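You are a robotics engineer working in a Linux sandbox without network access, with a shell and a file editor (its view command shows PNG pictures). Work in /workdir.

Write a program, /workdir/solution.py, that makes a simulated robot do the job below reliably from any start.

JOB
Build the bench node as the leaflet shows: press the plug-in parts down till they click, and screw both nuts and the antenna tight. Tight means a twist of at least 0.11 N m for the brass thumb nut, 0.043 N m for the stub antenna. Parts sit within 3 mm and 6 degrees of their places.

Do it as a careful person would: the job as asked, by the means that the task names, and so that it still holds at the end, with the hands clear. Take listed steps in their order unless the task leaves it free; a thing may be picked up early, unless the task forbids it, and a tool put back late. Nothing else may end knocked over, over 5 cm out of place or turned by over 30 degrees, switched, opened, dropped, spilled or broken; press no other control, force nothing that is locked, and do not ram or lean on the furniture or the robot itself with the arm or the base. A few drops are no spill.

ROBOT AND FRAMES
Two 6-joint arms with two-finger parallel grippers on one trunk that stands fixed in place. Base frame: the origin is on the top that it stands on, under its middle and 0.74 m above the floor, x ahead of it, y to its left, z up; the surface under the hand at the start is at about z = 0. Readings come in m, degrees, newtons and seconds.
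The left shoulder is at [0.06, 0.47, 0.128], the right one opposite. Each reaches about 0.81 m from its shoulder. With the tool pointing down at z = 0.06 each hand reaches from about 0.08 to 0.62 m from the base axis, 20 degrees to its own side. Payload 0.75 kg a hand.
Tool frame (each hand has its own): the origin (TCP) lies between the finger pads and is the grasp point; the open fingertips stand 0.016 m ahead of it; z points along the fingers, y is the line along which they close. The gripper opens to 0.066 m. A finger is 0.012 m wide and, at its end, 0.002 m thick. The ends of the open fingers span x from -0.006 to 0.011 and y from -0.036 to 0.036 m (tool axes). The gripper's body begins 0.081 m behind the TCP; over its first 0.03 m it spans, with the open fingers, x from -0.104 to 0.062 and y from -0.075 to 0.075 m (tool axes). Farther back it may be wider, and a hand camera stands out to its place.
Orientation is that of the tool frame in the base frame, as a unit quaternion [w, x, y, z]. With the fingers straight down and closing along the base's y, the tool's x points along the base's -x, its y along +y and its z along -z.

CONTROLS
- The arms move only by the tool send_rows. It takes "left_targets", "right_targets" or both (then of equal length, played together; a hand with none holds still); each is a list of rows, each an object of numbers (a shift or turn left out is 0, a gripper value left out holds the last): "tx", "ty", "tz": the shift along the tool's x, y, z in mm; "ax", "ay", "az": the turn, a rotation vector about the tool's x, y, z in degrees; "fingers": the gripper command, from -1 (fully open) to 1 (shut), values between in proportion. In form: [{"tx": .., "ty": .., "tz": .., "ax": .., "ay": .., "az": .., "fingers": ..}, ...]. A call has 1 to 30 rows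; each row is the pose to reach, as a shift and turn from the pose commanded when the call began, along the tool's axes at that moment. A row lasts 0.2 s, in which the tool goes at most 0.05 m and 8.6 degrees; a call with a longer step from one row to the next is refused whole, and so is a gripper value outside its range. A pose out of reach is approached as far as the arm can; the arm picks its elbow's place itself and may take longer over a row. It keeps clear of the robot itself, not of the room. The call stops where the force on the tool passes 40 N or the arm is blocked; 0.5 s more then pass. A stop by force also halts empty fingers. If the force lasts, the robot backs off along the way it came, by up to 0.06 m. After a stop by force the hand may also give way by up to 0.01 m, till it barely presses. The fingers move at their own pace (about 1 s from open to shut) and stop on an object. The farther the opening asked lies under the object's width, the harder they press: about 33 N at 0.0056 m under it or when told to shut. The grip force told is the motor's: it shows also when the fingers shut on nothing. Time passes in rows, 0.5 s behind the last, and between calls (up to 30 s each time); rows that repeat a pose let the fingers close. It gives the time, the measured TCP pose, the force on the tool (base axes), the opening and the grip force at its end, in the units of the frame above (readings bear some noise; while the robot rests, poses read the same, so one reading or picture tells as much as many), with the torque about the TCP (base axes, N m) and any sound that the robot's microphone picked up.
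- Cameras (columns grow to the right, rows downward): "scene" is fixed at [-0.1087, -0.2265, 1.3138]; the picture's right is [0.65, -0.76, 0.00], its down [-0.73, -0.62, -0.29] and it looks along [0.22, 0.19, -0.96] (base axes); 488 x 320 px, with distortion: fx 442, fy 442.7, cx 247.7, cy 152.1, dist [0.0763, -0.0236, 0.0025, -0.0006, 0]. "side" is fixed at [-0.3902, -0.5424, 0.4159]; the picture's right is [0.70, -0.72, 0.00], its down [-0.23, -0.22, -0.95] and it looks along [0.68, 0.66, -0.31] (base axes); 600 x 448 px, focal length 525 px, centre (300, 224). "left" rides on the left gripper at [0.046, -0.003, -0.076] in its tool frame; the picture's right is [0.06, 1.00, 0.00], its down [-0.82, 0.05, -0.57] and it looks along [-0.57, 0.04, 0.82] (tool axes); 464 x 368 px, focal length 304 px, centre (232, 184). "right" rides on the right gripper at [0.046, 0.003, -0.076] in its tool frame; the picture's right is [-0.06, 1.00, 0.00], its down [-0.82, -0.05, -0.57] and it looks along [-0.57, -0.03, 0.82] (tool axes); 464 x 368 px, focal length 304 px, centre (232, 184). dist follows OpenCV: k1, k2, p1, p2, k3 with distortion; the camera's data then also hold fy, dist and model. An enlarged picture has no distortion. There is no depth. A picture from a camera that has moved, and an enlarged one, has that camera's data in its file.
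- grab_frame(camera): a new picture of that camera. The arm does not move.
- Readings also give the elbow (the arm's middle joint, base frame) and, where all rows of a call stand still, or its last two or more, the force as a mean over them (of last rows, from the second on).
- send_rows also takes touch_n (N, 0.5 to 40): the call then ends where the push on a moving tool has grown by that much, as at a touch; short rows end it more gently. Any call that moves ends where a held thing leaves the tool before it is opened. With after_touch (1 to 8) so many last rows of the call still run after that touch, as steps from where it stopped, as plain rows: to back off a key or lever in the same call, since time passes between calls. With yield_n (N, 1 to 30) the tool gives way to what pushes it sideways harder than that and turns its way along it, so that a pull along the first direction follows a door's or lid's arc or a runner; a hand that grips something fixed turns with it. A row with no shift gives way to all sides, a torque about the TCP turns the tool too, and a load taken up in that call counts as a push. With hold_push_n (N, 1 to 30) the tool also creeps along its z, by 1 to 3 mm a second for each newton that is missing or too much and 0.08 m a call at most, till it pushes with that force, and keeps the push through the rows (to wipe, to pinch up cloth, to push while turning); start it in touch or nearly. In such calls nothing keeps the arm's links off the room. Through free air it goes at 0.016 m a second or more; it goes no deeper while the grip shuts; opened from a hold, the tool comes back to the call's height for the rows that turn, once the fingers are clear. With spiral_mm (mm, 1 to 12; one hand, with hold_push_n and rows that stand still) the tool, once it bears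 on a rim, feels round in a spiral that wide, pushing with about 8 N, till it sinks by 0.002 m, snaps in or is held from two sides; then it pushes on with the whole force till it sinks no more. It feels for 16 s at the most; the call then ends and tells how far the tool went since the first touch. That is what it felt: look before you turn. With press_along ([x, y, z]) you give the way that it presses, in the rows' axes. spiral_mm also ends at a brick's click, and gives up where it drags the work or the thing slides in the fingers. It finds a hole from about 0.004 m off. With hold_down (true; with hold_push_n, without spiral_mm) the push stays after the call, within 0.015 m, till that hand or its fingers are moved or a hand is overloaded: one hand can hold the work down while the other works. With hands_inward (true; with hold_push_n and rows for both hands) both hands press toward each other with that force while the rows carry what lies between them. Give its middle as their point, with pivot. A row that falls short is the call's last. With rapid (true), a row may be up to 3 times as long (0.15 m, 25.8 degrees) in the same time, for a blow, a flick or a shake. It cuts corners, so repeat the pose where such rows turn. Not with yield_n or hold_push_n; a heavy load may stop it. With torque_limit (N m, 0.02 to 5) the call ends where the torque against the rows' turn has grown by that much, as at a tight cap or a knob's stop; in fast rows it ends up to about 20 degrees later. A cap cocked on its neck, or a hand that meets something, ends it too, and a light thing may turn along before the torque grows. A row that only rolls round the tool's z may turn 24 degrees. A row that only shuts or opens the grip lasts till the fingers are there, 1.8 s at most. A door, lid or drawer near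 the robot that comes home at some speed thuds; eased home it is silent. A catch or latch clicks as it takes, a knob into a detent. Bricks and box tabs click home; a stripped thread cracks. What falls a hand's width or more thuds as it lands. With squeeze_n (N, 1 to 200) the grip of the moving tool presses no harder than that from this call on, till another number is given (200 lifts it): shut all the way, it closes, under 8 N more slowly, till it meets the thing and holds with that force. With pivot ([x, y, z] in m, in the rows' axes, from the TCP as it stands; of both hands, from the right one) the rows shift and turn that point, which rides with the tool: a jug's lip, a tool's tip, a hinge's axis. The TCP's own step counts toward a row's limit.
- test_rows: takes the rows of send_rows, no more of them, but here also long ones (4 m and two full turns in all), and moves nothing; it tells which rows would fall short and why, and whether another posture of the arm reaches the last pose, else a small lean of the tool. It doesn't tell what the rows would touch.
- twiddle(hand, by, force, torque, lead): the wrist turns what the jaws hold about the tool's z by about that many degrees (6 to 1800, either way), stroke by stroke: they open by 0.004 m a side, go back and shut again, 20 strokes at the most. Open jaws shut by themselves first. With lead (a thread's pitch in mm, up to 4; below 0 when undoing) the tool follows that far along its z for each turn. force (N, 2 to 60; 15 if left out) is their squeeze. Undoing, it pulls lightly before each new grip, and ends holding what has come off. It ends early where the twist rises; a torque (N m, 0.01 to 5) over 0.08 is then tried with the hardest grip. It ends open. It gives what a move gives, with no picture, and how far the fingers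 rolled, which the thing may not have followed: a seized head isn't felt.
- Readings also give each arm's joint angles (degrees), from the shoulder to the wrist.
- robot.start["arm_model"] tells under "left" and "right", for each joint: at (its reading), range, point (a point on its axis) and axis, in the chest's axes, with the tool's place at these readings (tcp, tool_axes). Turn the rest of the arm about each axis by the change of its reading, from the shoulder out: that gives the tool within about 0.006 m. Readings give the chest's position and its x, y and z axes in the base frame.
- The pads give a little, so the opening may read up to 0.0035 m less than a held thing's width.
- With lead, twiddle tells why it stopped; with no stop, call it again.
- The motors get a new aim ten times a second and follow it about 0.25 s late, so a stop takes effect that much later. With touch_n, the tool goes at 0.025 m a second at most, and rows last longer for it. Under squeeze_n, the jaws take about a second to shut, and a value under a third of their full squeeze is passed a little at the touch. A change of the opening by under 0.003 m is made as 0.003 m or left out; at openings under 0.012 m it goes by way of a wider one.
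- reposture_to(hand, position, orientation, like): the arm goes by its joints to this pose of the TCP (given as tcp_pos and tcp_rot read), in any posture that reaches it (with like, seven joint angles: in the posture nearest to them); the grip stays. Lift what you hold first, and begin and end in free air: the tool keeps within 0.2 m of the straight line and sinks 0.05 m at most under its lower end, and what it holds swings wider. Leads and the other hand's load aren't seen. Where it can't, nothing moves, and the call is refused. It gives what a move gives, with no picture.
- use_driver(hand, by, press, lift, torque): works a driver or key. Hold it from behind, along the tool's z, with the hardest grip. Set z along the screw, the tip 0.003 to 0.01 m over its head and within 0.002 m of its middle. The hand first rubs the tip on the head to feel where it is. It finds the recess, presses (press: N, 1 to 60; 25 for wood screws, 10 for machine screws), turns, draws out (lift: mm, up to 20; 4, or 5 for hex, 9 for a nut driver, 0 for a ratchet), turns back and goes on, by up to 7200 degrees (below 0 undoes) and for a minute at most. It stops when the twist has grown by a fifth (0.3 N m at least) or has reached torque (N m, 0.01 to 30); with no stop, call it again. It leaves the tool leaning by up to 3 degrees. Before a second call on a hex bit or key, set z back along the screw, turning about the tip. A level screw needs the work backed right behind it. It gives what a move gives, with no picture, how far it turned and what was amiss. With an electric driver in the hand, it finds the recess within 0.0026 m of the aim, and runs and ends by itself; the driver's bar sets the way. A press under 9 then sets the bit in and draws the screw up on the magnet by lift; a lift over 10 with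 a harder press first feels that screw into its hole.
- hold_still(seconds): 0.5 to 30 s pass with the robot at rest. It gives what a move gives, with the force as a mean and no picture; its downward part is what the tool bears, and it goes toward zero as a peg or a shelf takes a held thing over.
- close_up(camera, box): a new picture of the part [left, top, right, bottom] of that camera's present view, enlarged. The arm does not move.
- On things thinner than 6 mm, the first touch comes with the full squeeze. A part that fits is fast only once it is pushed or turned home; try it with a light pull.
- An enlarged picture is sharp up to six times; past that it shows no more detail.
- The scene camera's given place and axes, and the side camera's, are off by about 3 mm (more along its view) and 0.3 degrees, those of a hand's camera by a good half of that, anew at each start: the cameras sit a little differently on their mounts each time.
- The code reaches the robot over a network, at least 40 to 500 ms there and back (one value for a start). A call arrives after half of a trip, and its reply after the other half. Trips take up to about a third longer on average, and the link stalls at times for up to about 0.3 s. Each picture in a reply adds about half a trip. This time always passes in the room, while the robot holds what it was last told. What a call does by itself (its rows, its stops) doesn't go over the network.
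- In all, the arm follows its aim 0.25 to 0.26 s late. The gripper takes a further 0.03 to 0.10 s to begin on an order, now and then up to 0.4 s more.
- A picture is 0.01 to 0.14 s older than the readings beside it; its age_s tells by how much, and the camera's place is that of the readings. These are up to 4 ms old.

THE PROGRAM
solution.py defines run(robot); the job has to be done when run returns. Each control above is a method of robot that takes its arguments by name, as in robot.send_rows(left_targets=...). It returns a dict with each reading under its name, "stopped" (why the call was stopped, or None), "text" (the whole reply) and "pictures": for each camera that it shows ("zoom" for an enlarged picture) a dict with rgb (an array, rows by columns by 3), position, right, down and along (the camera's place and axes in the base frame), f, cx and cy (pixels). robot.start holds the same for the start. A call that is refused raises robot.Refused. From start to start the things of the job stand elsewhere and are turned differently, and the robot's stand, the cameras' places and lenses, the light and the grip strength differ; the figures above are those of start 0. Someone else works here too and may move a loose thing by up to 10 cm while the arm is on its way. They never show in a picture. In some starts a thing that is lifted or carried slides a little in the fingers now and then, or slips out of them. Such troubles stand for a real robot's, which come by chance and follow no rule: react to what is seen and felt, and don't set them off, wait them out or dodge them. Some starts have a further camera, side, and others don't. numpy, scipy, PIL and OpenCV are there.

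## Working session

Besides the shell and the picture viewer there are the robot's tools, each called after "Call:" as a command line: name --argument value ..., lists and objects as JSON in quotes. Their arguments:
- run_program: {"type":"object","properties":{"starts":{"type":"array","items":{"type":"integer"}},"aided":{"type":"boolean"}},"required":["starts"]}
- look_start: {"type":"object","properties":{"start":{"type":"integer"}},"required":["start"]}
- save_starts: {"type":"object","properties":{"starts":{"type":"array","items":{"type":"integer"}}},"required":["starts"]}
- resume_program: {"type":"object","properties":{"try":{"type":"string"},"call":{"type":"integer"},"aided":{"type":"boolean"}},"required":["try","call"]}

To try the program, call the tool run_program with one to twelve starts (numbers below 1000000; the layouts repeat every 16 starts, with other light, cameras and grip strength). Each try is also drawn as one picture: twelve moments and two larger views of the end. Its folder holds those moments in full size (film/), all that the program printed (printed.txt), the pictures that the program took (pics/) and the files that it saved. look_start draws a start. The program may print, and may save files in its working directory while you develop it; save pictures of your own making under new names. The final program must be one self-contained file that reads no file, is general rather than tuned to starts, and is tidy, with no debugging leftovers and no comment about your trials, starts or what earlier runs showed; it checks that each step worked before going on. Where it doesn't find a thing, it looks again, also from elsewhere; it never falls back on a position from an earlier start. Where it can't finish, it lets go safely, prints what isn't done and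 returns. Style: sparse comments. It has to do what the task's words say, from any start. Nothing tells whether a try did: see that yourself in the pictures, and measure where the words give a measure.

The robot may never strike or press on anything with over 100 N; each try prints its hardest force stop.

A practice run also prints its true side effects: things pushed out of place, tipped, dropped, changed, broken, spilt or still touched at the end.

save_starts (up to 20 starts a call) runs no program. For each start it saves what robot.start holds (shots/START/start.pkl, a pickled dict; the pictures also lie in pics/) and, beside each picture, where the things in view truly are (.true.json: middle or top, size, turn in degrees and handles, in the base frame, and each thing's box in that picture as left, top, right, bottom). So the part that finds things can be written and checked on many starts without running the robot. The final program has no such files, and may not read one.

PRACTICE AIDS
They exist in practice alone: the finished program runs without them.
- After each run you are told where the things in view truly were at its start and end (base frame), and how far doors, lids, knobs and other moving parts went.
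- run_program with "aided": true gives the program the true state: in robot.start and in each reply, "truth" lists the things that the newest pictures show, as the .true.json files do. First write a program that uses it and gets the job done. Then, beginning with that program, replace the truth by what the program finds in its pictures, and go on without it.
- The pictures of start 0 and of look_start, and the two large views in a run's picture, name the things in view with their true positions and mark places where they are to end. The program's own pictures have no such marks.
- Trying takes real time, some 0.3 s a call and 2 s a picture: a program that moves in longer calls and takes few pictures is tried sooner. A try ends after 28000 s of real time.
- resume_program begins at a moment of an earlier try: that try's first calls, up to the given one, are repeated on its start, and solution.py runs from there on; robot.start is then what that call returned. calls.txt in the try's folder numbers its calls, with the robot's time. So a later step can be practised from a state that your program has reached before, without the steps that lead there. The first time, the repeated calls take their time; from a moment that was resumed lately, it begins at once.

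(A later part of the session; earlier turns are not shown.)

```bash
cd /workdir && cat src/e_vision.py src/f_arm.py
```

```text
# ---------------------------------------------------------------- pictures

def tone(rgb):
    return np.log(rgb + np.float32(30))


def hue(toned):
    """Two colour differences and the brightness."""
    return np.stack([toned[..., 0] - toned[..., 1], toned[..., 2] - toned[..., 1], toned.mean(-1)], -1)


class View:
    """A picture without distortion, balanced so that the bench has its own colour."""

    def __init__(self, picture, T, bench, blockers=()):
        self.T, self.blockers = T, list(blockers)
        self.f, self.centre = picture["f"], np.array([picture["cx"], picture["cy"]]) - 0.5
        self.rgb = np.asarray(picture["rgb"], np.float32)
        self.size = np.array(self.rgb.shape[1::-1])
        self.balance(bench)

    def balance(self, bench):
        few = self.rgb[::4, ::4].reshape(-1, 3)
        for width in (0.12, 0.07):
            off = hue(tone(few)) - hue(tone(np.asarray(bench, np.float32)))
            near = (norm(off[:, :2], axis=1) < width) & (np.abs(off[:, 2]) < 0.35)
            if near.mean() > 0.12:
                bench = np.median(few[near], axis=0)
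        self.bench = bench
        self.image = tone(self.rgb * (COLOUR[0] / bench).astype(np.float32))
        self.blurred = {}

    def blur(self, sigma):
        if sigma not in self.blurred:
            self.blurred[sigma] = cv2.GaussianBlur(self.image, (0, 0), sigma)
        return self.blurred[sigma]

    def project(self, points):
        q = apply(inv(self.T), points)
        return q[..., :2] / np.maximum(q[..., 2:], 1) * self.f + self.centre

    def rays(self, pixels):
        u = (np.asarray(pixels, float) - self.centre) / self.f
        return np.concatenate([u, np.ones_like(u[..., :1])], -1) @ self.T[:3, :3].T

    def onto(self, pixels, z):
        rays = self.rays(pixels)
        return self.T[:3, 3] + rays * ((z - self.T[2, 3]) / rays[..., 2:])

    def inside(self, pixels, margin=0):
        return ((pixels >= margin) & (pixels <= self.size - 1 - margin)).all(-1)

    def pixel(self, point):
        return max(apply(inv(self.T), point)[2], 10) / self.f

    def free(self, scale=1.0):
        """1 where the fingers don't hide the scene."""
        mask = np.ones(np.round(self.size[::-1] * scale).astype(int), np.float32)
        for solid in self.blockers:
            polygon = cv2.convexHull(np.round(self.project(solid.corners) * scale).astype(np.int32))
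            cv2.fillConvexPoly(mask, polygon, 0.0)
        return cv2.erode(mask, np.ones((5, 5)))

    def edges(self, solids, T, others=(), spacing=5.0, blocked=True):
        """The outline of solids at T that lies in the picture; others may hide it."""
        pixel = self.pixel(apply(T, corners(solids).mean(0)))
        others = moved(self.blockers * blocked + list(others), inv(T))
        points, across, *rest = outline(solids, apply(inv(T), self.T[:3, 3]), pixel, others, spacing)
        at = self.project(apply(T, points))
        normal = unit(self.project(apply(T, points + 0.1 * across)) - at)
        keep = self.inside(at, 3)
        return [a[keep] for a in (points, at, normal, *rest)]

    def steps(self, at, normal, near, far, reach):
        """The three clearest colour steps within reach across each point: where they lie and how clear they are."""
        stride = max(1.0, round(reach / 8))
        s = np.arange(-np.ceil(reach / stride) - 2, np.ceil(reach / stride) + 3) * stride
        image, along = self.blur(0.7 * stride), normal[:, ::-1] * [-1, 1]
        profile = 0
        for k in (-1.5, 0, 1.5):
            u = ((at + k * along)[:, None] + s[:, None] * normal[:, None]).astype(np.float32)
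            profile = profile + cv2.remap(image, u[..., 0], u[..., 1], cv2.INTER_LINEAR, None, cv2.BORDER_REPLICATE)
        slope = (profile[:, 2:] - profile[:, :-2]) / 3
        size = norm(slope, axis=2)
        expected = tone(COLOUR[far]) - tone(COLOUR[near])
        trust = (np.minimum(TRUST[near], TRUST[far]) * np.minimum(norm(expected, axis=1) / 0.7, 1))[:, None]
        size *= 1 - trust * np.clip(0.55 - (unit(slope) * unit(expected)[:, None]).sum(2), 0, 0.85)
        a, b, c = size[:, :-2], size[:, 1:-1], size[:, 2:]
        peaks = np.where((b > a) & (b >= c), b, 0)
        best = np.argsort(-peaks, axis=1)[:, :3]
        fine = s[2:-2] + stride * np.clip(0.5 * (a - c) / np.minimum(a - 2 * b + c, -1e-6), -0.5, 0.5)
        height = np.take_along_axis(peaks, best, 1)
        clear = height ** 2 / (height ** 2 + 0.11 ** 2) * np.sqrt(height / (height[:, :1] + 1e-6))
        return np.take_along_axis(fine, best, 1), clear


class Fit:
    """A pose, the share of its outline that the pictures bear out, that outline's length and the pose's spread."""

    def __init__(self, T, support=0.0, length=0.0, spread=None):
        self.T, self.support, self.length, self.score = T, support, length, 0.0
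        self.spread = np.eye(6) * 1e4 if spread is None else spread


def fit(views, solids, T, reaches=(10, 5, 3), others=(), loose=(30, 30, 30, 20, 20, 20), axes=None, prior=None):
    """Pull the outline onto the pictures' edges. loose is the doubt about the prior: shifts and turns along axes."""
    prior = T if prior is None else prior
    axes = np.kron(np.eye(2), np.eye(3) if axes is None else axes[:3, :3])
    stiff = axes @ np.diag(1.0 / np.square(np.array(loose, float))) @ axes.T
    result = Fit(T)
    for reach in reaches:
        found = []
        for view in views:
            points, at, normal, weight, near, far = view.edges(solids, T, others, max(4.0, reach * 0.7))
            if len(points):
                found.append((view, points, at, normal, weight, *view.steps(at, normal, near, far, reach)))
        if sum(len(f[1]) for f in found) < 8:
            return Fit(T)
        for width in np.maximum(reach * np.array([0.7, 0.5, 0.35, 0.25]), 0.9):
            H = stiff.copy()
            g = -stiff @ np.r_[T[:3, 3] - prior[:3, 3], rotvec(T[:3, :3] @ prior[:3, :3].T)]
            held = total = length = 0.0
            for view, points, at, normal, weight, offsets, clear in found:
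                P = apply(T, points)
                now = view.project(P)
                miss = offsets - ((now - at) * normal).sum(1)[:, None]
                merit = clear / (1 + (miss / width) ** 2) ** 2
                pick = merit.argmax(1)[:, None]
                miss, merit = np.take_along_axis(miss, pick, 1)[:, 0], np.take_along_axis(merit, pick, 1)[:, 0]
                depth = apply(inv(view.T), P)[:, 2:]
                pull = np.c_[normal * view.f, -(normal * (now - view.centre)).sum(1)] / depth @ view.T[:3, :3].T
                J = np.c_[pull, np.radians(np.cross(P - T[:3, 3], pull))]
                w = weight * merit / (1.5 + (0.15 * view.f / depth[:, 0]) ** 2)
                H += (J.T * w) @ J
                g += (J.T * w) @ miss
                slack = 1.3 + 0.12 * view.f / depth[:, 0]
                held += (weight * np.take_along_axis(clear, pick, 1)[:, 0] * (np.abs(miss) < slack)).sum()
                total += weight.sum()
                length += (weight * depth[:, 0]).sum() / view.f * max(4.0, reach * 0.7)
            step = np.linalg.solve(H, g)
            T = pose(rot(step[3:]) @ T[:3, :3], T[:3, 3] + step[:3])
            result = Fit(T, held / total, length, np.linalg.inv(H))
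    return result


def likeness(toned):
    """For each paint, how well each pixel matches it, from 0 to 1."""
    h = hue(toned)
    maps = []
    for name, colour in zip(PAINTS, COLOUR):
        best = 0
        shades = {"bench": (0.6, 0.8, 1.0, 1.2), "black": (0.4, 1, 1.7), "finger": (0.4, 1.0),
                  "metal": (0.45, 0.65, 0.9, 1.25), "white": (0.6, 0.85, 1.1)}.get(name, (0.45, 0.7, 1.0, 1.3))
        for shade in shades:
            for glare in (0,) if name in ("bench", "finger") else (0, 25):
                off = h - hue(tone(colour * np.float32(shade) + np.float32(glare)))
                width = 0.075 if name == "bench" else 0.09 + 0.13 * norm(hue(tone(colour))[:2])
                best = np.maximum(best, np.exp(-0.5 * ((off[..., 0] ** 2 + off[..., 1] ** 2) / np.float32(width ** 2)
                                                       + (off[..., 2] / 0.2) ** 2)))
        maps.append(best)
    return np.array(maps, np.float32)


class Finder:
    """Slides rendered guesses over a reduced cut of a picture and scores their edges and colours."""

    def __init__(self, view, point, radius, reach, pixel):
        self.view, self.scale = view, min(1.0, view.pixel(point) / pixel)
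        self.reach = int(np.ceil(reach / view.pixel(point) * self.scale))
        half = int(1.5 * radius / view.pixel(point) * self.scale) + self.reach + 4
        self.corner = np.round((view.project(point) + 0.5) * self.scale).astype(int) - half
        small = cv2.resize(view.image, None, fx=self.scale, fy=self.scale, interpolation=cv2.INTER_AREA)
        cut = np.c_[np.eye(2), -self.corner]
        smooth = cv2.GaussianBlur(cv2.warpAffine(small, cut, (2 * half, 2 * half), borderMode=cv2.BORDER_REPLICATE), (0, 0), 0.7)
        gx, gy = (cv2.Sobel(smooth, cv2.CV_32F, *d, scale=0.25) for d in ((1, 0), (0, 1)))
        maps = []
        for a in np.arange(8) * np.pi / 8:
            c, s = np.float32(np.cos(a)), np.float32(np.sin(a))
            edge = np.maximum(norm(c * gx + s * gy, axis=2) - norm(c * gy - s * gx, axis=2), 0)
            edge = edge ** 2 / (edge ** 2 + 0.12 ** 2)
            maps.append(0.5 * (edge + cv2.dilate(edge, np.ones((3, 3)))) - 0.3)
        like = likeness(smooth)
        floor = np.array([0.15 if t > 0.5 else 0.45 for t in TRUST], np.float32)[:, None, None]
        colour = like * (1 - 0.6 * like[0]) - floor * like[0] - 0.35 * (1 - like) * (TRUST > 0.5)[:, None, None]
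        colour[PAINT["hole"]] = 0
        self.maps = (np.concatenate([np.array(maps), colour]) * cv2.warpAffine(view.free(self.scale), cut, (2 * half, 2 * half)))
        self.maps = self.maps.astype(np.float32)

    def template(self, solids, T):
        view, spacing = self.view, 2.5 / self.scale
        eye, pixel = apply(inv(T), view.T[:3, 3]), view.pixel(T[:3, 3])
        points, across, weight, _, _ = outline(solids, eye, pixel, (), spacing)
        at = view.project(apply(T, points))
        normal = view.project(apply(T, points + 0.1 * across)) - at
        bins = np.round(np.arctan2(normal[:, 1], normal[:, 0]) * 8 / np.pi).astype(int) % 8
        low, high = at.min(0), at.max(0)
        step = max(spacing * 0.7, np.sqrt(np.prod(high - low) / 200))
        grid = np.stack(np.meshgrid(*(np.arange(a + step / 2, b + 1, step) for a, b in zip(low, high))), -1).reshape(-1, 2)
        _, paint, _, which = cast(solids, eye, view.rays(grid) @ T[:3, :3])
        hit = which >= 0
        at = np.round((np.r_[at, grid[hit]] + 0.5) * self.scale - 0.5).astype(int) - self.corner - self.reach
        weight = np.r_[weight, np.full(hit.sum(), 0.8 * weight.sum() / max(hit.sum(), 1))]
        return np.r_[bins, 8 + paint[hit]], np.clip(at, 0, self.maps.shape[1] - 2 * self.reach - 1), weight / weight.sum()

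    def slide(self, solids, T):
        """The best score of the guess T within reach, and the guess moved there at the same height."""
        layers, at, weight = self.template(solids, T)
        windows = np.lib.stride_tricks.sliding_window_view(self.maps, (2 * self.reach + 1,) * 2, (1, 2))
        score = np.tensordot(weight.astype(np.float32), windows[layers, at[:, 1], at[:, 0]], 1)
        y, x = np.unravel_index(score.argmax(), score.shape)
        middle = apply(T, corners(solids).mean(0))
        there = self.view.onto(self.view.project(middle) + (np.array([x, y]) - self.reach) / self.scale, middle[2])
        return score.max(), shift(*(there - middle)) @ T


def refine(views, kind, T, doubt, loose, others=(), axes=None, prior=None):
    """Fit a pose that may be off by about doubt (mm). Turns are about the thing's middle."""
    first = np.clip(doubt / min(view.pixel(T[:3, 3]) for view in views), 3.5, 30)
    reaches = np.r_[np.geomspace(first, 3, 2 + int(first > 7) + int(first > 15)), 3]
    centre = shift(*kind.middle)
    result = fit(views, moved(kind.solids, inv(centre)), T @ centre, reaches, others, loose, axes,
                 None if prior is None else prior @ centre)
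    result.T = result.T @ inv(centre)
    return result


def search(view, kind, guesses, reach, loose, others=(), tries=3):
    """The best fit among the guesses, each slid within reach; its merit joins colours and edges."""
    pixel = np.clip(kind.radius / 28, 0.5, 1.8)
    finder = Finder(view, apply(guesses[0], kind.middle), kind.radius, reach, pixel)
    scored = sorted((finder.slide(kind.solids, T) for T in guesses), key=lambda entry: -entry[0])
    fits = []
    for score, T in scored[:tries]:
        if not fits or score > scored[0][0] - 0.1:
            fits.append(refine([view], kind, T, 2.5 * pixel, loose, others))
            fits[-1].score = score
    return max(fits, key=lambda f: f.score + f.support)


# ---------------------------------------------------------------- arms

BAND = np.array([0.2, 0.35, 0.25, 0.25, 0.22, 0.3])
STIFFNESS = np.radians([130.0, 280.0, 230.0, 40.0, 100.0, 12.0])


class Trouble(Exception):
    """A move or a check went wrong; the step is taken up again."""


def camera_pose(picture):
    u, _, vt = np.linalg.svd(np.c_[picture["right"], picture["down"], picture["along"]])
    return pose(u @ vt, np.array(picture["position"]) * 1000)


class Arm:
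    """One arm and its camera. Poses are true ones: the joints' readings corrected by their offsets."""

    def __init__(self, robot, side):
        self.robot, self.side = robot, side
        self.offsets = np.zeros(6)
        self.read(robot.start)
        self.sent = self.told
        self.camera = robot.start["pictures"][side]
        self.mount = inv(self.told) @ camera_pose(self.camera)
        self.eye = self.mount
        self.lead = np.array([-BAND, BAND])
        self.bench, self.load, self.hold = COLOUR[0], None, None

    def read(self, reply):
        w, x, y, z = reply[self.side + "_tcp_rot"]
        self.told = pose(Rotation.from_quat([x, y, z, w]).as_matrix(), np.array(reply[self.side + "_tcp_pos"]) * 1000)
        self.q = solve_joints(self.side, self.told)
        if np.isnan(self.q).any():
            self.q = np.delete(reply[self.side + "_joint angles"], 2) * np.where(JOINT_AXES[:, 1], 1, -SIDE[self.side])
        self.width = reply[self.side + "_grip_width"] * 1000
        self.force = np.array(reply.get(self.side + "_mean force", reply[self.side + "_force"]))
        self.reply = reply

    def pose_at(self, q):
        return chain(self.side, q + self.offsets)[0]

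    @property
    def pose(self):
        return self.pose_at(self.q)

    def joints(self, T):
        return solve_joints(self.side, T) - self.offsets

    def room(self, T):
        return joint_room(self.side, self.joints(T)).min(-1)

    def send(self, aims, opening=None, **options):
        """Play joint aims as rows. Returns the replies' text."""
        poses, q, text = [], solve_joints(self.side, self.sent), ""
        for aim in aims:
            last, T = poses[-1] if poses else self.sent, chain(self.side, aim)[0]
            n = int(np.ceil(max(np.array(gap(last, T)) / (44, 7.8)) + 1e-6))
            poses += [blend(last, T, (i + 1) / n) for i in range(n)]
        for first in range(0, len(poses), 30):
            rows = [inv(self.sent) @ T for T in poses[first:first + 30]]
            rows = [dict(zip(("tx", "ty", "tz", "ax", "ay", "az"), map(float, np.r_[D[:3, 3], rotvec(D)]))) for D in rows]
            if opening is not None:
                rows = [dict(row, fingers=float(np.clip(1 - 2 * opening / WIDEST, -1, 1))) for row in rows]
            self.read(self.robot.send_rows(**{self.side + "_targets": rows}, **options))
            self.sent, text = poses[first:first + 30][-1], text + self.reply["text"]
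            if self.reply["stopped"] or "out of reach" in self.reply["text"]:
                self.sent = self.told
                raise Trouble(self.reply["stopped"] or "a pose was out of reach")
        return text

    def aims(self, path):
        """Aims that lead each joint along the path by as much as its friction holds it back."""
        lead, q, aims = solve_joints(self.side, self.sent) - self.q, self.q, []
        lead = np.clip(np.nan_to_num(lead), self.lead[0], self.lead[1])
        for goal in path:
            going = np.abs(goal - q) > 0.04
            lead = np.where(going, np.where(goal > q, self.lead[1], self.lead[0]), lead)
            q = np.where(going, goal, q)
            aims.append(goal + lead)
        return aims

    def follow(self, path, opening=None, free=True):
        """Go along joint postures; in free air, learn how far each joint trailed its aim."""
        if np.isnan(path).any():
            raise Trouble("a pose was out of reach")
        start, aims = self.q, self.aims(path)
        text = self.send(aims + aims[-1:], opening)
        if free:
            before = start if len(path) < 3 else path[-3]
            upward, trailed = path[-1] > before, aims[-1] - self.q
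            change = np.clip(trailed - np.where(upward, self.lead[1], self.lead[0]), -0.4, 0.4)
            change *= 0.7 * (np.abs(path[-1] - before) > 0.04)
            self.lead += change * np.where([~upward, upward], 1.0, 0.5)
            middle, half = self.lead.mean(0), np.clip((self.lead[1] - self.lead[0]) / 2, 0.3 * BAND, 2 * BAND)
            self.lead = np.clip(middle, -1.2, 1.2) + np.array([-half, half])
        return text

    def line(self, T, stride=12.0):
        here = self.pose
        n = int(np.ceil(max(np.array(gap(here, T)) / (stride, 6.0)) + 1e-6))
        return self.joints(np.array([blend(here, T, (i + 1) / n) for i in range(n)]))

    def move(self, T, stride=12.0, opening=None, free=True):
        return self.follow(self.line(T, stride), opening, free)

    def miss(self, T, point=PAD):
        return apply(T, point) - apply(self.pose, point)

    def settle(self, T, within=0.4, point=PAD, tries=5):
        """Correct until a point on the tool is where T has it; height matters less."""
        for _ in range(tries):
            if norm(self.miss(T, point) * (1, 1, 0.4)) < within and gap(self.pose, T)[1] < 0.5 + within:
                break
            self.move(T)

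    def fingers(self, opening):
        return self.send([solve_joints(self.side, self.sent)], opening)

    def push(self, force, point, rows=4):
        """Press down at a point with the joints' springs, so that no force goes sideways."""
        J = jacobian(self.side, self.q + self.offsets, point)
        give = np.degrees(J[2]) / 1000 * -force / STIFFNESS
        start, goal = solve_joints(self.side, self.sent), self.q + self.lead.mean(0) + give
        return self.send([start + (goal - start) * min((i + 1) / rows, 1) for i in range(rows + 2)])

    def snap(self, box):
        """A picture of a part of the camera's view, with the joints' readings and the opening that go with it."""
        picture = self.robot.close_up(camera=self.side, box=[float(v) for v in box])["pictures"]["zoom"]
        q = solve_joints(self.side, camera_pose(picture) @ inv(self.mount))
        self.q = self.q if np.isnan(q).any() else q
        return picture, self.q, self.width

    def view(self, picture, q, width):
        tool = self.pose_at(q)
        view = View(picture, tool @ self.eye, self.bench, moved(finger_solids(width), tool))
        self.bench = view.bench
        return view

    def box_round(self, points, margin):
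        """The part of the camera's view that shows the points and a margin round them."""
        seen = apply(inv(self.pose @ self.eye), points)
        depth, size = np.maximum(seen[:, 2:], 20), np.array(self.camera["rgb"].shape[1::-1])
        at = seen[:, :2] / depth * self.camera["f"] + (self.camera["cx"], self.camera["cy"])
        low, high = (np.clip(f(at + sign * margin * self.camera["f"] / depth, axis=0), 0, size)
                     for f, sign in ((np.min, -1), (np.max, 1)))
        span = size * np.clip(((high - low) / size).max(), 0.17, 1)
        corner = np.clip((low + high - span) / 2, 0, size - span)
        return np.r_[corner, corner + span]

    def look(self, points, margin):
        return self.view(*self.snap(self.box_round(points, margin)))
```

```bash
cd /workdir && cat src/g_plan.py src/h_sight.py src/i_job.py
```

```text
# ---------------------------------------------------------------- planning

GRID, GRID_SIZE = np.array([-150.0, -750.0]), (900, 1500)
BACK, LIFT, PLAY = 45.0, 40.0, 3.5


class Thing:
    def __init__(self, kind, T=None):
        self.kind, self.T, self.seated = kind, T, False

    @property
    def middle(self):
        return apply(self.T, self.kind.middle)

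    def solids(self):
        return moved(self.kind.solids, self.T)

    def hull(self):
        return apply(self.T, self.kind.hull)


def paint_on(grid, points, value):
    polygon = cv2.convexHull(np.round((points[:, :2] - GRID)[:, ::-1] * 16).astype(np.int32))
    cv2.fillConvexPoly(grid, polygon, float(value), cv2.LINE_8, 4)


def fixtures():
    """Heights of what stands round the work: the robot's pole and arm bases, the leaflets and the bins."""
    x, y = np.ogrid[:GRID_SIZE[0], :GRID_SIZE[1]]
    x, y = x + GRID[0], y + GRID[1]
    heights = np.clip((x - 488) * 1.9, 0, 270) + 0 * y
    heights = np.maximum(heights, np.where((x > 488) & (y > 60), 85, 0))
    heights = np.maximum(heights, np.where(y < -470, np.clip((x - 440) * 1.9, 0, 270), 0))
    for middle, radius, height in (((0, 0), 52, 50), ((0, 0), 40, 110), ((-25, 0), 45, 600), ((60, 470), 110, 12),
                                   ((60, -470), 110, 12), ((60, 470), 75, 400), ((60, -470), 75, 400)):
        heights = np.maximum(heights, np.where(np.hypot(x - middle[0], y - middle[1]) < radius, height, 0))
    return heights.astype(np.float32)


class Relief:
    """Heights over the bench on a 1 mm grid, widened a little for the fingers and more for the rest of the hand."""

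    def __init__(self, ground, things):
        heights = np.zeros(GRID_SIZE, np.float32)
        for solid in sorted((s for thing in things for s in thing.solids()), key=lambda s: s.corners[:, 2].max()):
            paint_on(heights, solid.corners, solid.corners[:, 2].max())
        self.heights = np.maximum(heights, ground)
        self.near = cv2.dilate(self.heights, cv2.getStructuringElement(cv2.MORPH_CROSS, (3, 3)))
        self.far = cv2.dilate(self.heights, np.ones((25, 25)))

    @staticmethod
    def at(grid, points):
        cell = np.clip(np.round(points[..., :2] - GRID).astype(np.int32), 0, np.array(GRID_SIZE) - 1)
        return grid[cell[..., 0], cell[..., 1]]

    def over(self, grid, poses, points):
        """The least height of the points over the grid, for each pose."""
        P = (points @ poses[..., :3, :3].swapaxes(-1, -2) + poses[..., None, :3, 3]).astype(np.float32)
        return (P[..., 2] - self.at(grid, P)).min(-1)

    def clearance(self, poses, width, load=()):
        points = np.concatenate([BODY, finger_points(width)[::3], np.reshape(load, (-1, 3))])
        return self.over(self.far, poses, points)


def lean_of(poses):
    return np.degrees(np.arccos(np.clip(-poses[..., 2, 2], -1, 1)))


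def grip_costs(arm, relief, kind, poses, rise=LIFT, lean_cost=1.0, play=PLAY):
    """For each pose of a thing and each grip: what taking or leaving it there costs, and the tool's pose for that."""
    G = np.array([grip.G for grip in kind.grips])
    tools = np.asarray(poses)[:, None, None] @ kind.symmetry[None, None] @ G[None, :, None]
    costs = np.full(tools.shape[:3], np.inf)
    n, g, s = np.nonzero((tools[..., 2, 2] < -np.cos(np.radians(61))) & (np.abs(tools[..., 2, 1]) < 0.45))
    T = tools[n, g, s]
    q = arm.joints(T)
    room = np.min([joint_room(arm.side, v) for v in (q, arm.joints(T @ shift(z=-BACK)), arm.joints(shift(z=rise) @ T))], 0)
    cost = (np.array([grip.cost for grip in kind.grips])[g] + lean_cost * (lean_of(T) / 45) ** 2
            + 0.3 * np.square(np.maximum(1 - room / (5, 10, 15, 20, 20, 30), 0)).sum(1) + 0.1 * (q[:, 3] / 90) ** 2)
    widths = np.array([grip.width for grip in kind.grips])[g]
    for width in set(widths):
        k = np.flatnonzero((widths == width) & (room.min(1) > 1))
        fingers = np.r_[finger_points(min(width + 2 * play, WIDEST)), finger_points(width)[:36]]
        for part in np.array_split(k, len(k) // 1500 + 1):
            body = relief.over(relief.far, T[part], BODY)
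            good = (relief.over(relief.near, T[part], fingers) > 0.9) & (body > 5)
            part, body = part[good], body[good]
            costs[n[part], g[part], s[part]] = cost[part] + 0.03 * np.maximum(15 - body, 0)
    return costs, tools


def route(arm, relief, goal, width):
    """Joint postures that take the hand and its load over everything to the goal."""
    load = apply(arm.hold, arm.load.kind.hull) if arm.load else ()
    ends, hub, best = [arm.pose, goal], np.array([270.0, 240.0 * SIDE[arm.side], 0.0]), (-np.inf, None)
    for level, pull in ((0, 0), (70, 0), (100, 0), (130, 0), (100, 40), (130, 40), (130, 90), (180, 90), (180, 160)):
        ways = [shift(*(unit((hub - T[:3, 3]) * (1, 1, 0)) * pull + Z * max(level - T[2, 3], 0))) @ T for T in ends]
        stops = [arm.q, *arm.joints(np.array(ways)), arm.joints(goal)]
        if np.isnan(stops).any() or (level and arm.room(np.array(ways)).min() < 0):
            continue
        legs = []
        for a, b in zip(stops, stops[1:]):
            n = int(np.ceil(max(np.abs(b - a) / (4.5, 4.5, 5.5, 7, 7, 7.2)) - 0.02))
            legs.append([a + (b - a) * (i + 1) / n for i in range(n)])
        poses = np.array([arm.pose_at(q) for q in [stops[1]] + legs[1]])
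        clear = relief.clearance(poses, width, load).min()
        if clear > best[0] + 1:
            best = clear, sum(legs, [])
        if clear > 14:
            break
    if best[0] < 0:
        raise Trouble("no clear way for the " + arm.side + " arm")
    return best[1] or [arm.q]


ATTITUDES = np.array([turn(Z * yaw) @ pose(DOWN) @ turn(Y * pitch) @ turn(X * side) for yaw in range(0, 360, 20)
                      for pitch in (-30, -15, 0, 12, 24, 36, 50) for side in (-30, -15, 0, 15, 30)])


def viewpoints(arm, relief, point, distances, spot=(0, -0.2)):
    """Clear poses from which the camera has the point at that spot of its picture, with the lines of sight."""
    poses = np.repeat(ATTITUDES, len(distances), 0)
    rays = poses[:, :3, :3] @ arm.eye[:3, :3] @ unit(np.r_[spot, 1.0])
    sights = rays * np.tile(distances, len(ATTITUDES))[:, None]
    poses[:, :3, 3] = point - sights - poses[:, :3, :3] @ arm.eye[:3, 3]
    good = np.flatnonzero((arm.room(poses) > 3) & (rays[:, 2] < -0.5))
    good = good[relief.clearance(poses[good], WIDEST) > 25]
    return poses[good], sights[good]


def best_viewpoint(arm, relief, point, distance, bearing=-Z):
    poses, sights = viewpoints(arm, relief, point, distance * np.array([0.8, 1, 1.3, 1.7]))
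    if not len(poses):
        return None, np.inf
    cost = (np.degrees(np.arccos(np.clip(unit(sights) @ unit(bearing), -1, 1))) / 12 + np.abs(poses[:, 2, 1])
            + 3 * np.abs(np.log(norm(sights, axis=1) / distance)) + np.abs(arm.joints(poses) - arm.q).max(1) / 80)
    return poses[cost.argmin()], cost.min()


def free_spots(relief, anchors, radius):
    """Near each anchor, the place with the most bare bench round it."""
    room = cv2.distanceTransform((relief.heights[::5, ::5] < 0.5).astype(np.uint8), cv2.DIST_L2, 5) * 5
    places = np.stack(np.indices(room.shape), -1) * 5.0 + GRID
    merit = np.where(room > radius + 10, np.minimum(room, radius + 55), -np.inf)
    return [places[np.unravel_index((merit - 0.35 * norm(places - a, axis=-1)).argmax(), room.shape)] for a in anchors]


def stages(relief, kind):
    """Poses in which a thing may be put down to be taken anew, with their costs."""
    anchors = [(240, 0), (310, 0), (270, -120), (270, 120), (300, -260), (300, 260)]
    found = []
    for x, y in {tuple(spot) for spot in free_spots(relief, np.array(anchors), kind.radius)}:
        for R, cost in kind.lies:
            for yaw in (0,) if kind.round and abs(R[2, 2]) > 0.99 else range(0, 360, 30):
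                if cost is not None:
                    found.append((kind.resting(rot(Z * yaw) @ R, x, y), cost))
    return np.array([T for T, _ in found]), np.array([cost for _, cost in found])


class Carry:
    """An arm takes a thing with the tool at first and leaves it with the tool at last."""

    def __init__(self, arm, grip, first, last, final):
        self.arm, self.grip, self.first, self.last, self.final = arm, grip, first, last, final


def plan_carry(arms, relief, thing, finish, shunned):
    """The first carry of the cheapest way to the goal. finish holds each arm's costs and tool poses there."""
    kind, hop = thing.kind, 1.2
    start = [grip_costs(arm, relief, kind, [thing.T]) for arm in arms]
    for arm, tool in shunned:
        costs, tools = start[arms.index(arm)]
        costs += 2.0 * ((tools[..., :3, :3] * tool[:3, :3]).sum((-1, -2)) > 2.9)
    take = np.array([costs[0].min(1) for costs, _ in start])
    leave = np.array([costs.min((0, 2)) for costs, _ in finish])
    direct = leave
    if (take + leave).min() > hop + 0.5:
        poses, extra = stages(relief, kind)
        staged = [grip_costs(arm, relief, kind, poses) for arm in arms]
        stage = np.stack([costs.min(2) for costs, _ in staged], 1)
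        extra = extra + hop + norm(poses[:, :2, 3] - thing.T[:2, 3], axis=1) / 1000
        for _ in range(4):
            onward = stage + ((stage + leave).min((1, 2)) + extra)[:, None, None]
            leave = np.minimum(direct, onward.min(0))
    if not np.isfinite((take + leave).min()):
        raise Trouble("no grip takes the " + kind.name + " to its place")
    a, g = np.unravel_index((take + leave).argmin(), take.shape)
    first = start[a][1][0, g, start[a][0][0, g].argmin()]
    final = direct[a, g] <= leave[a, g]
    costs, tools = finish[a] if final else staged[a]
    n = costs[:, g].min(1).argmin() if final else onward[:, a, g].argmin()
    note("plan", kind.name, arms[a].side, "final", final, "cost", take[a, g], leave[a, g], "lean", lean_of(first), lean_of(tools[n, g, costs[n, g].argmin()]), "w", kind.grips[g].width)  #D
    return Carry(arms[a], kind.grips[g], first, tools[n, g, costs[n, g].argmin()], final)


# ---------------------------------------------------------------- calibration

OFFSET_DOUBT = np.array([1.5, 1.0, 1.0, 4.0, 4.0, 4.0])


def calibrate_eye(arm, shots):
    """Find the camera's true place on the hand from the fingertips in its pictures."""
    views = [View(picture, arm.mount, arm.bench) for picture, _, _ in shots]
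    tip = shift(z=15)
    fingers = moved(finger_solids(shots[0][2]), inv(tip))
    found = fit(views, fingers, tip, (24, 16, 10, 6, 4, 3, 3), loose=(2, 2, 3, 0.2, 0.2, 0.2))
    note("eye", arm.side, found.support, found.T[:3, 3] - tip[:3, 3], rotvec(found.T))  #D
    if found.support > 0.4:
        arm.eye = tip @ inv(found.T) @ arm.mount


def adjust_offsets(arms, sightings, board):
    """Joint offsets and a level pose of the board's middle that agree best with all sightings of it."""
    stiff = np.diag(1 / np.r_[OFFSET_DOUBT, OFFSET_DOUBT, 1e3, 1e3, 1e3] ** 2)
    slack = np.diag(np.square([0.6, 0.6, 0.6, 0.15, 0.15, 0.15]))
    for width in (1e5, 1e4, 300, 40, 15, 15):
        H, misfits = stiff.copy(), []
        g = -stiff @ np.r_[arms[0].offsets, arms[1].offsets, 0, 0, 0]
        for arm, q, seen, spread in sightings:
            T = arm.pose_at(q) @ arm.eye @ seen
            miss = np.r_[board[:3, 3] - T[:3, 3], rotvec(board @ inv(T))]
            J, k = np.zeros((6, 15)), 6 * arms.index(arm)
            J[:, k:k + 6], J[:, 12:] = jacobian(arm.side, q + arm.offsets, T[:3, 3]), -np.eye(6)[:, [0, 1, 5]]
            W = np.linalg.inv(spread + slack)
            misfits.append(miss @ W @ miss)
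            W /= 1 + misfits[-1] / width
            H, g = H + J.T @ W @ J, g + J.T @ W @ miss
        step = np.linalg.solve(H, g)
        for k, arm in enumerate(arms):
            arm.offsets = arm.offsets + step[6 * k:6 * k + 6]
        board = shift(*step[12:14]) @ board @ turn(Z * step[14])
    return board, np.array(misfits)


# ---------------------------------------------------------------- the job

ON_BENCH, ON_SEAT = (6, 6, 1.5, 0.7, 0.7, 8), (1.5, 1.5, 1.0, 0.3, 0.3, 0.7)


class Job:
    def __init__(self, robot):
        self.robot = robot
        self.arms = [Arm(robot, "right"), Arm(robot, "left")]
        self.ground = fixtures()
        self.things = [Thing(kind) for kind in [CHASSIS, REST, REST, PEGS] + [step.kind for step in STEPS]]
        self.working = None

    def the(self, kind):
        return next(thing for thing in self.things if thing.kind is kind)

    def standing(self, *but):
        held = [arm.load for arm in self.arms]
        return [thing for thing in self.things if thing.T is not None and thing not in but and thing not in held]

    def relief(self, *but):
        return Relief(self.ground, self.standing(*but))

    def round_about(self, thing):
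        """Solids that may hide parts of the thing."""
        near = [t for t in self.standing(thing) if norm(t.middle - thing.middle) < t.kind.radius + thing.kind.radius + 15]
        held = [moved(a.load.kind.solids, a.pose @ a.hold) for a in self.arms if a.load and a.load is not thing]
        return sum([t.solids() for t in near] + held, [])

    # ------------------------------------------------------------ moving about

    def park(self, arm):
        home = pose(rot(Z * -20 * SIDE[arm.side]) @ DOWN, (300, 440 * SIDE[arm.side], 200))
        arm.follow(route(arm, self.relief(), home, WIDEST), WIDEST)

    def travel(self, arm, T, opening=None):
        if self.working is not arm:
            self.park(self.arms[self.arms[0] is arm])
            self.working = arm
        arm.follow(route(arm, self.relief(), T, max(arm.width, opening or 0)), opening)

    def calibrate(self):
        board, sightings, centre = self.the(COMPUTER), [], shift(*COMPUTER.middle)
        for arm in self.arms:
            shots, own = [], []
            for n in range(9):
                poses, sights = viewpoints(arm, self.relief(), board.middle, np.array([230, 330, 440]))
                q = arm.joints(poses)
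                novelty = np.min([norm((q - seen) * (1.5, 2, 1.5, 1, 1.3, 0.5), axis=1) for seen in own], 0) if own else 0
                self.travel(arm, poses[(novelty - 0.15 * np.abs(q - arm.q).max(1) + 80 * -unit(sights)[:, 2]).argmax()], WIDEST)
                if n == 0:
                    calibrate_eye(arm, [arm.snap((95, 40, 369, 257))])
                view = arm.look(board.hull(), 45 if n < 2 else 14)
                found = search(view, COMPUTER, [board.T @ turn(Z * a) for a in ((-8, 0, 8) if n < 2 else (0,))],
                               50 if n < 2 else 15, (30, 30, 30, 8, 8, 8))
                found = refine([view], COMPUTER, found.T, 1.5, (30, 30, 30, 8, 8, 8))
                show(view, COMPUTER, found, "cal")  #D
                own.append(arm.q)
                if found.support > 0.55:
                    sightings.append((arm, arm.q, inv(view.T) @ found.T @ centre, found.spread))
                    middle, misfits = adjust_offsets(self.arms, sightings, board.T @ centre)
                    board.T = middle @ inv(centre)
                    note("cal", arm.side, arm.offsets, board.T[:3, 3], misfits)  #D
                if sum(s[0] is arm for s in sightings) >= 6:
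                    break

    # ------------------------------------------------------------ looking at things

    def check(self, arm, thing, doubt, loose=ON_BENCH, least=0.5):
        """Look at a thing from where the hand is and correct its pose; tells whether it was there."""
        view = arm.look(thing.hull(), doubt + 3)
        others = self.round_about(thing)
        if doubt > 3:
            found = search(view, thing.kind, [thing.T], doubt, loose, others)
            found = refine([view], thing.kind, found.T, 1, loose, others, prior=thing.T)
        else:
            found = refine([view], thing.kind, thing.T, doubt, loose, others)
        show(view, thing.kind, found, "check", others, thing.T)  #D
        if found.support > least and found.length > 15:
            thing.T = found.T
        return found.support > least

    def check_hold(self, arm, doubt=1.5):
        thing = arm.load
        view = arm.look(apply(arm.pose @ arm.hold, thing.kind.hull), 4)
        found = refine([view], thing.kind, arm.pose @ arm.hold, doubt, (doubt, 0.3, doubt * 0.6, 0.7, 2 * doubt, 0.7), axes=arm.pose)
        show(view, thing.kind, found, "hold", (), arm.pose @ arm.hold, arm.pose)  #D
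        if found.support > 0.45:
            arm.hold = inv(arm.pose) @ found.T
        thing.T = arm.pose @ arm.hold

    # ------------------------------------------------------------ taking and leaving

    def pick(self, thing, carry):
        arm, grip, G = carry.arm, carry.grip, inv(thing.T) @ carry.first
        self.travel(arm, thing.T @ G @ shift(z=-BACK), WIDEST)
        if not self.check(arm, thing, 12):
            raise Trouble("the " + thing.kind.name + " is not where it was")
        relief = self.relief(thing)
        opening = next((w for w in np.minimum(grip.width + np.array([20, 13]), WIDEST)
                        if relief.over(relief.near, thing.T @ G, finger_points(w + 2)) > 0.5), grip.width + 2 * PLAY)
        arm.move(thing.T @ G @ shift(z=-16), opening=opening)
        self.check(arm, thing, 2)
        arm.settle(thing.T @ G @ shift(z=-16), 1.2)
        arm.move(thing.T @ G, 6)
        arm.settle(thing.T @ G, 0.6, tries=3)
        note("pick miss", arm.miss(thing.T @ G), "force", arm.force)  #D
        arm.fingers(0)
        note("gripped", thing.kind.name, arm.width, grip.width, arm.reply[arm.side + "_gripper_force"], "force", arm.force, "moved", arm.miss(thing.T @ G))  #D
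        if abs(arm.width + 1.5 - grip.width) > 4:
            raise Trouble("the fingers missed the " + thing.kind.name)
        hold, point = inv(arm.pose) @ thing.T, apply(G @ inv(grip.G), grip.point)
        at = apply(hold, point)
        R = swing(hold[:3, :3] @ G[:3, 1], Y) @ hold[:3, :3]
        arm.load, arm.hold, arm.symmetry = thing, pose(R, at * (1, 0, 1) - R @ point), G @ inv(grip.G)
        arm.move(shift(z=LIFT) @ arm.pose, 8)
        self.check_hold(arm)

    def let_go(self, arm, play):
        thing, width = arm.load, arm.width + 2 + 2 * play
        thing.T = arm.pose @ arm.hold
        arm.fingers(min(width, WIDEST))
        arm.load = None
        arm.move(arm.pose @ shift(z=-BACK), 8)

    def put(self, carry):
        arm, thing = carry.arm, carry.arm.load
        goal = carry.last @ inv(carry.grip.G) @ inv(arm.symmetry)
        self.travel(arm, shift(z=LIFT) @ goal @ inv(arm.hold))
        self.check_hold(arm)
        arm.move(shift(z=6) @ goal @ inv(arm.hold))
        arm.settle(shift(z=5) @ goal @ inv(arm.hold), 1.0)
        for z in (2, 0, -1.5, -3):
            arm.move(shift(z=z) @ goal @ inv(arm.hold), free=False)
            note("put", z, arm.miss(goal @ inv(arm.hold)), arm.force)  #D
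            if arm.force[2] > 7:
                break
        self.let_go(arm, PLAY)
        thing.T = goal
        arm.fingers(WIDEST)
        self.check(arm, thing, 8)

    def seat(self, step, carry):
        arm, thing, base = carry.arm, carry.arm.load, self.the(step.base)
        turned = inv(base.T @ step.seat) @ carry.last @ inv(carry.grip.G) @ inv(arm.symmetry)

        def tool(height):
            return base.T @ step.seat @ shift(z=height) @ turned @ inv(arm.hold)

        def sunk():
            return apply(inv(base.T @ step.seat), apply(arm.pose @ arm.hold @ inv(turned), (0, 0, 0)))

        big = thing.kind.radius > 40
        high = tool(step.depth + 25)
        ways = [high @ shift(x, y) for x, y in ([(-10, 75), (-10, -75), (-10, 60), (-10, -60), (30, 75), (30, -75), (-70, 0)] if big else [(-15, 0), (0, 0)])]
        self.travel(arm, next(T for T in ways if arm.room(T) > 0))
        self.check(arm, base, 4, (4, 4, 2, 0.5, 0.5, 2))
        self.check_hold(arm)
        if big:
            arm.move(tool(step.depth + 25))
        arm.move(tool(step.depth + 6))
        foot = apply(arm.hold @ inv(turned), (-16, -22, 0) if big else (0, 0, 0))
        arm.settle(tool(step.depth + 4), 0.8, foot)
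        if not big:
            self.check(arm, base, 1.5, ON_SEAT)
        self.check_hold(arm, 1)
        arm.move(tool(step.depth + 2))
        arm.settle(tool(step.depth + 1.5), 0.35, foot)
        note("hover", sunk() - Z * step.depth, rotvec(arm.pose @ inv(tool(0))), arm.force)  #D
        snapshot(arm, "hover")  #D
        heights = [step.depth - 1, step.depth - 3] + list(np.linspace(step.depth - 3, 0, int(step.depth / 5) + 2)[1:])
        for height in heights:
            text = arm.move(tool(height), 3, free=False)
            note("down", height, sunk(), arm.force, sounds(text))  #D
            if sunk()[2] > height + 1.8 and arm.force[2] > 8:
                break
        snapshot(arm, "down")  #D
        if step.click:
            for force in (10, 18, 25, 31):
                text = arm.push(force, apply(arm.pose, foot))
                note("push", force, sunk(), arm.force, sounds(text))  #D
                if "click" in text:
                    break
            snapshot(arm, "pushed")  #D
            arm.push(0, apply(arm.pose, foot))
        if step.twist:
            for _ in range(3):
                arm.read(self.robot.twiddle(hand=arm.side, by=1500, torque=step.twist * 1.4, lead=1.0))
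                arm.sent = arm.told
                note("twiddle", sunk(), arm.force, sounds(arm.reply["text"]), arm.reply["stopped"])  #D
                snapshot(arm, "twiddled")  #D
                if arm.reply["stopped"]:
                    break
        self.let_go(arm, 2)
        thing.T, thing.seated = base.T @ step.seat @ turned, True
        arm.fingers(WIDEST)
        self.check(arm, thing, 2, (1.5, 1.5, 3, 2, 2, 2))

    def finish_costs(self, step, relief):
        goal, finish = self.the(step.base).T @ step.seat, []
        for arm in self.arms:
            costs, tools = grip_costs(arm, relief, step.kind, [goal], step.depth + 25, 4.0, 2.0)
            if step.twist:
                costs[lean_of(tools) > 4] = np.inf
            finish.append((costs, tools))
        return finish

    def do(self, step):
        for _ in range(6):
            loose = [thing for thing in self.things if thing.kind is step.kind and not thing.seated]
            thing = loose[0]
            relief = self.relief(thing)
            carry = plan_carry(self.arms, relief, thing, self.finish_costs(step, relief), [])
            self.pick(thing, carry)
            if carry.final:
                return self.seat(step, carry)
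            self.put(carry)
```

```bash
cd /workdir && cat dev/debug.py dev/aided.py; ls runs; ls runs/010_start1 runs/010_start1/dbg; cat truthtab.py mont.py; python3 truthtab.py 0 1
```

```text
import pickle,time,re,os,traceback
np.set_printoptions(precision=2,suppress=True,linewidth=250)
_LOG=open('log.txt','w'); _N=[0]; _S={'calls':0,'time':0,'truth':{}}
os.makedirs('dbg',exist_ok=True)
def note(*a):
    _LOG.write(f"[{_S['calls']} {_S['time']:.0f}s c{time.process_time():.0f}] "+' '.join(f'{x:.2f}' if isinstance(x,(float,np.floating)) else str(x) for x in a)+'\n'); _LOG.flush()
def sounds(text):
    return ' | '.join(l for l in text.split('\n') if not re.match(r'(time|left_|right_|chest|(left|right) joints allow|stops so far)',l))
def _save(im,tag):
    _N[0]+=1; cv2.imwrite(f'dbg/{_N[0]:03d}_{tag}.jpg',im,[cv2.IMWRITE_JPEG_QUALITY,88]); return _N[0]
def show(view,kind,found,tag,others=(),before=None,axes=None):
    im=np.ascontiguousarray(view.rgb[...,::-1]).astype(np.uint8)
    for u in view.edges(kind.solids,found.T,others,5)[1]: cv2.circle(im,(int(u[0]*16),int(u[1]*16)),10,(255,0,255),-1,cv2.LINE_AA,4)
    cv2.putText(im,f'{found.support:.2f} {found.score:.2f}',(3,360),0,.5,(0,255,255))
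    n=_save(im,tag); extra=()
    if before is not None:
        A=np.eye(3) if axes is None else axes[:3,:3].T
        extra=('d',A@(apply(found.T,kind.middle)-apply(before,kind.middle)),A@rotvec(found.T@inv(before)))
    note(f'#{n}',tag,kind.name,'sup',found.support,'len',int(found.length),*extra)
def snapshot(arm,tag):
    _save(np.ascontiguousarray(arm.snap((100,30,364,240))[0]['rgb'][...,::-1]),tag)
class Proxy:
    def __init__(s,r): s.r=r; s.start=r.start; s.Refused=r.Refused; s.keep(r.start)
    def keep(s,r):
        _S['time']=r.get('time',_S['time'])
        for t in r.get('truth',[]) or []: _S['truth'][(t['name'],tuple(t['centre']))]=t
    def __getattr__(s,n):
        def f(**k):
            r=getattr(s.r,n)(**k); _S['calls']+=1; s.keep(r)
            if n not in('close_up','grab_frame','test_rows') and sounds(r['text']).strip(): note('  reply',n,sounds(r['text']))
            return r
        return f
NAMES={'node chassis':CHASSIS,'computer board':COMPUTER,'controller board':CONTROLLER,'nylon spacer':SPACER,'chip cooler':COOLER,'brass thumb nut':NUT,'four-pole plug':GREEN,'three-pole plug':ORANGE,'radio module':RADIO,'clip-in fan':FAN,'stub antenna':ANTENNA,'board rest':REST,'peg block':PEGS}
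def from_truth(job):
    for t in _S['truth'].values():
        k=NAMES.get(t['name']); th=next((x for x in job.things if x.kind is k and x.T is None),None)
        if th is None: continue
        R=rot(Z*t['yaw'])@(rot(X*t['tilt']) if k is CONTROLLER else rot(Y*-90) if t['tilt']>45 else np.eye(3))
        th.T=pose(R,np.array(t['centre'])*1000+0.5*Z-R@k.middle); th.true=th.T.copy()
        if k is COMPUTER: th.T[2,3]=23.6
    note('missing',[x.kind.name for x in job.things if x.T is None])
def run(robot):
    job=Job(Proxy(robot))
    try:
        for a in job.arms: job.park(a)
        job.robot.grab_frame(camera='scene')
        from_truth(job)
        job.calibrate()
        for th in job.things:
            if th.kind in(ORANGE,GREEN,CONTROLLER,FAN,CHASSIS):
                arm=job.arms[int(th.T[1,3]>0)]; T,_=best_viewpoint(arm,job.relief(),th.middle,230); job.travel(arm,T,WIDEST); v=arm.look(th.hull(),10)
                c=shift(*th.middle); f=search(v,th.kind,[c@turn(Z*a)@inv(c)@th.T for a in range(0,360,10 if th.kind in(ORANGE,GREEN) else 90)],8,ON_BENCH)
                show(v,th.kind,f,'first',(),th.T); th.T=f.T
        for step in STEPS:
            note('=====',step.kind.name); job.do(step)
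    except Exception: note(traceback.format_exc())
002_start0
003_start0
004_start0
005_start0
005_start1
005_start2
005_start3
006_start11
006_start14
006_start2
006_start8
007_start0
008_start0
008_start2
009_start0
010_start1
runs/010_start1:
calls.txt
dbg
film
film.png
log.txt
pics
printed.txt
solution.py

runs/010_start1/dbg:
001_cal.jpg
002_cal.jpg
003_cal.jpg
004_cal.jpg
005_cal.jpg
006_cal.jpg
007_cal.jpg
008_cal.jpg
009_cal.jpg
010_cal.jpg
011_cal.jpg
012_cal.jpg
013_first.jpg
014_first.jpg
015_first.jpg
016_first.jpg
017_first.jpg
018_check.jpg
019_check.jpg
020_hold.jpg
021_check.jpg
022_hold.jpg
023_hold.jpg
024_hover.jpg
025_down.jpg
026_check.jpg
027_check.jpg
import json,glob,sys
for s in map(int,sys.argv[1:]):
    T={}
    cams=[]
    for f in sorted(glob.glob(f'shots/{s}/pics/*.true.json')):
        cams.append(f.split('_')[-1].split('.')[0])
        for t in json.load(open(f))['things']:
            T[(t['name'],tuple(t['centre']))]=t
    print('==',s,cams)
    print('; '.join(f"{k[0].replace('brass thumb ','').replace('nylon ','').replace('node ','')} {int(k[1][0]*1000)},{int(k[1][1]*1000)},{int(k[1][2]*1000)} y{int(t['yaw'])}"+(f" t{t['tilt']}" if t['tilt'] else '') for k,t in sorted(T.items())))
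import sys,cv2,numpy as np
def mont(fs,out,cols=3,scale=1.0,rot=False,label=True):
    ims=[]
    for f in fs:
        im=cv2.imread(f) if isinstance(f,str) else f.copy()
        if rot: im=im[::-1,::-1].copy()
        if scale!=1: im=cv2.resize(im,None,fx=scale,fy=scale,interpolation=cv2.INTER_AREA if scale<1 else cv2.INTER_CUBIC)
        if label and isinstance(f,str): cv2.putText(im,f.split('/')[-1][:-4],(3,13),0,0.45,(0,255,255),1)
        ims.append(im)
    h=max(i.shape[0] for i in ims); w=max(i.shape[1] for i in ims)
    rows=(len(ims)+cols-1)//cols
    M=np.zeros((rows*h,min(cols,len(ims))*w,3),np.uint8)
    for k,im in enumerate(ims):
        M[k//cols*h:k//cols*h+im.shape[0],k%cols*w:k%cols*w+im.shape[1]]=im
    cv2.imwrite(out,M)
if __name__=='__main__':
    mont(sys.argv[4:],sys.argv[1],int(sys.argv[2]),float(sys.argv[3]))
== 0 ['left', 'right', 'scene', 'side']
board rest 255,24,11 y-84; board rest 335,80,11 y-90; nut 257,-292,8 y80; nut 358,-102,16 y-81; chip cooler 442,116,8 y-161; clip-in fan 271,-121,10 y102; computer board 255,19,31 y-84; controller board 345,203,8 y-153 t21; four-pole plug 315,-246,6 y-124 t90; chassis 186,263,21 y28; spacer 194,-54,10 y-73; spacer 262,125,10 y-107; peg block 350,-106,8 y-92; radio module 423,-58,10 y108; stub antenna 348,-184,33 y88; three-pole plug 174,61,6 y102 t90
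== 1 ['left', 'right', 'scene', 'side']
board rest 235,67,11 y-70; board rest 335,80,11 y-90; nut 174,-201,8 y111; nut 265,-236,8 y30; chip cooler 121,-50,8 y50; clip-in fan 414,38,10 y-1; computer board 237,62,31 y-70; controller board 110,99,8 y-74 t21; four-pole plug 129,-120,6 y-163 t90; chassis 254,-97,21 y99; spacer 131,-164,10 y33; spacer 332,217,10 y-58; peg block 351,-182,8 y-84; radio module 169,-404,10 y99; stub antenna 359,-260,33 y96; three-pole plug 465,-243,6 y24 t90
```

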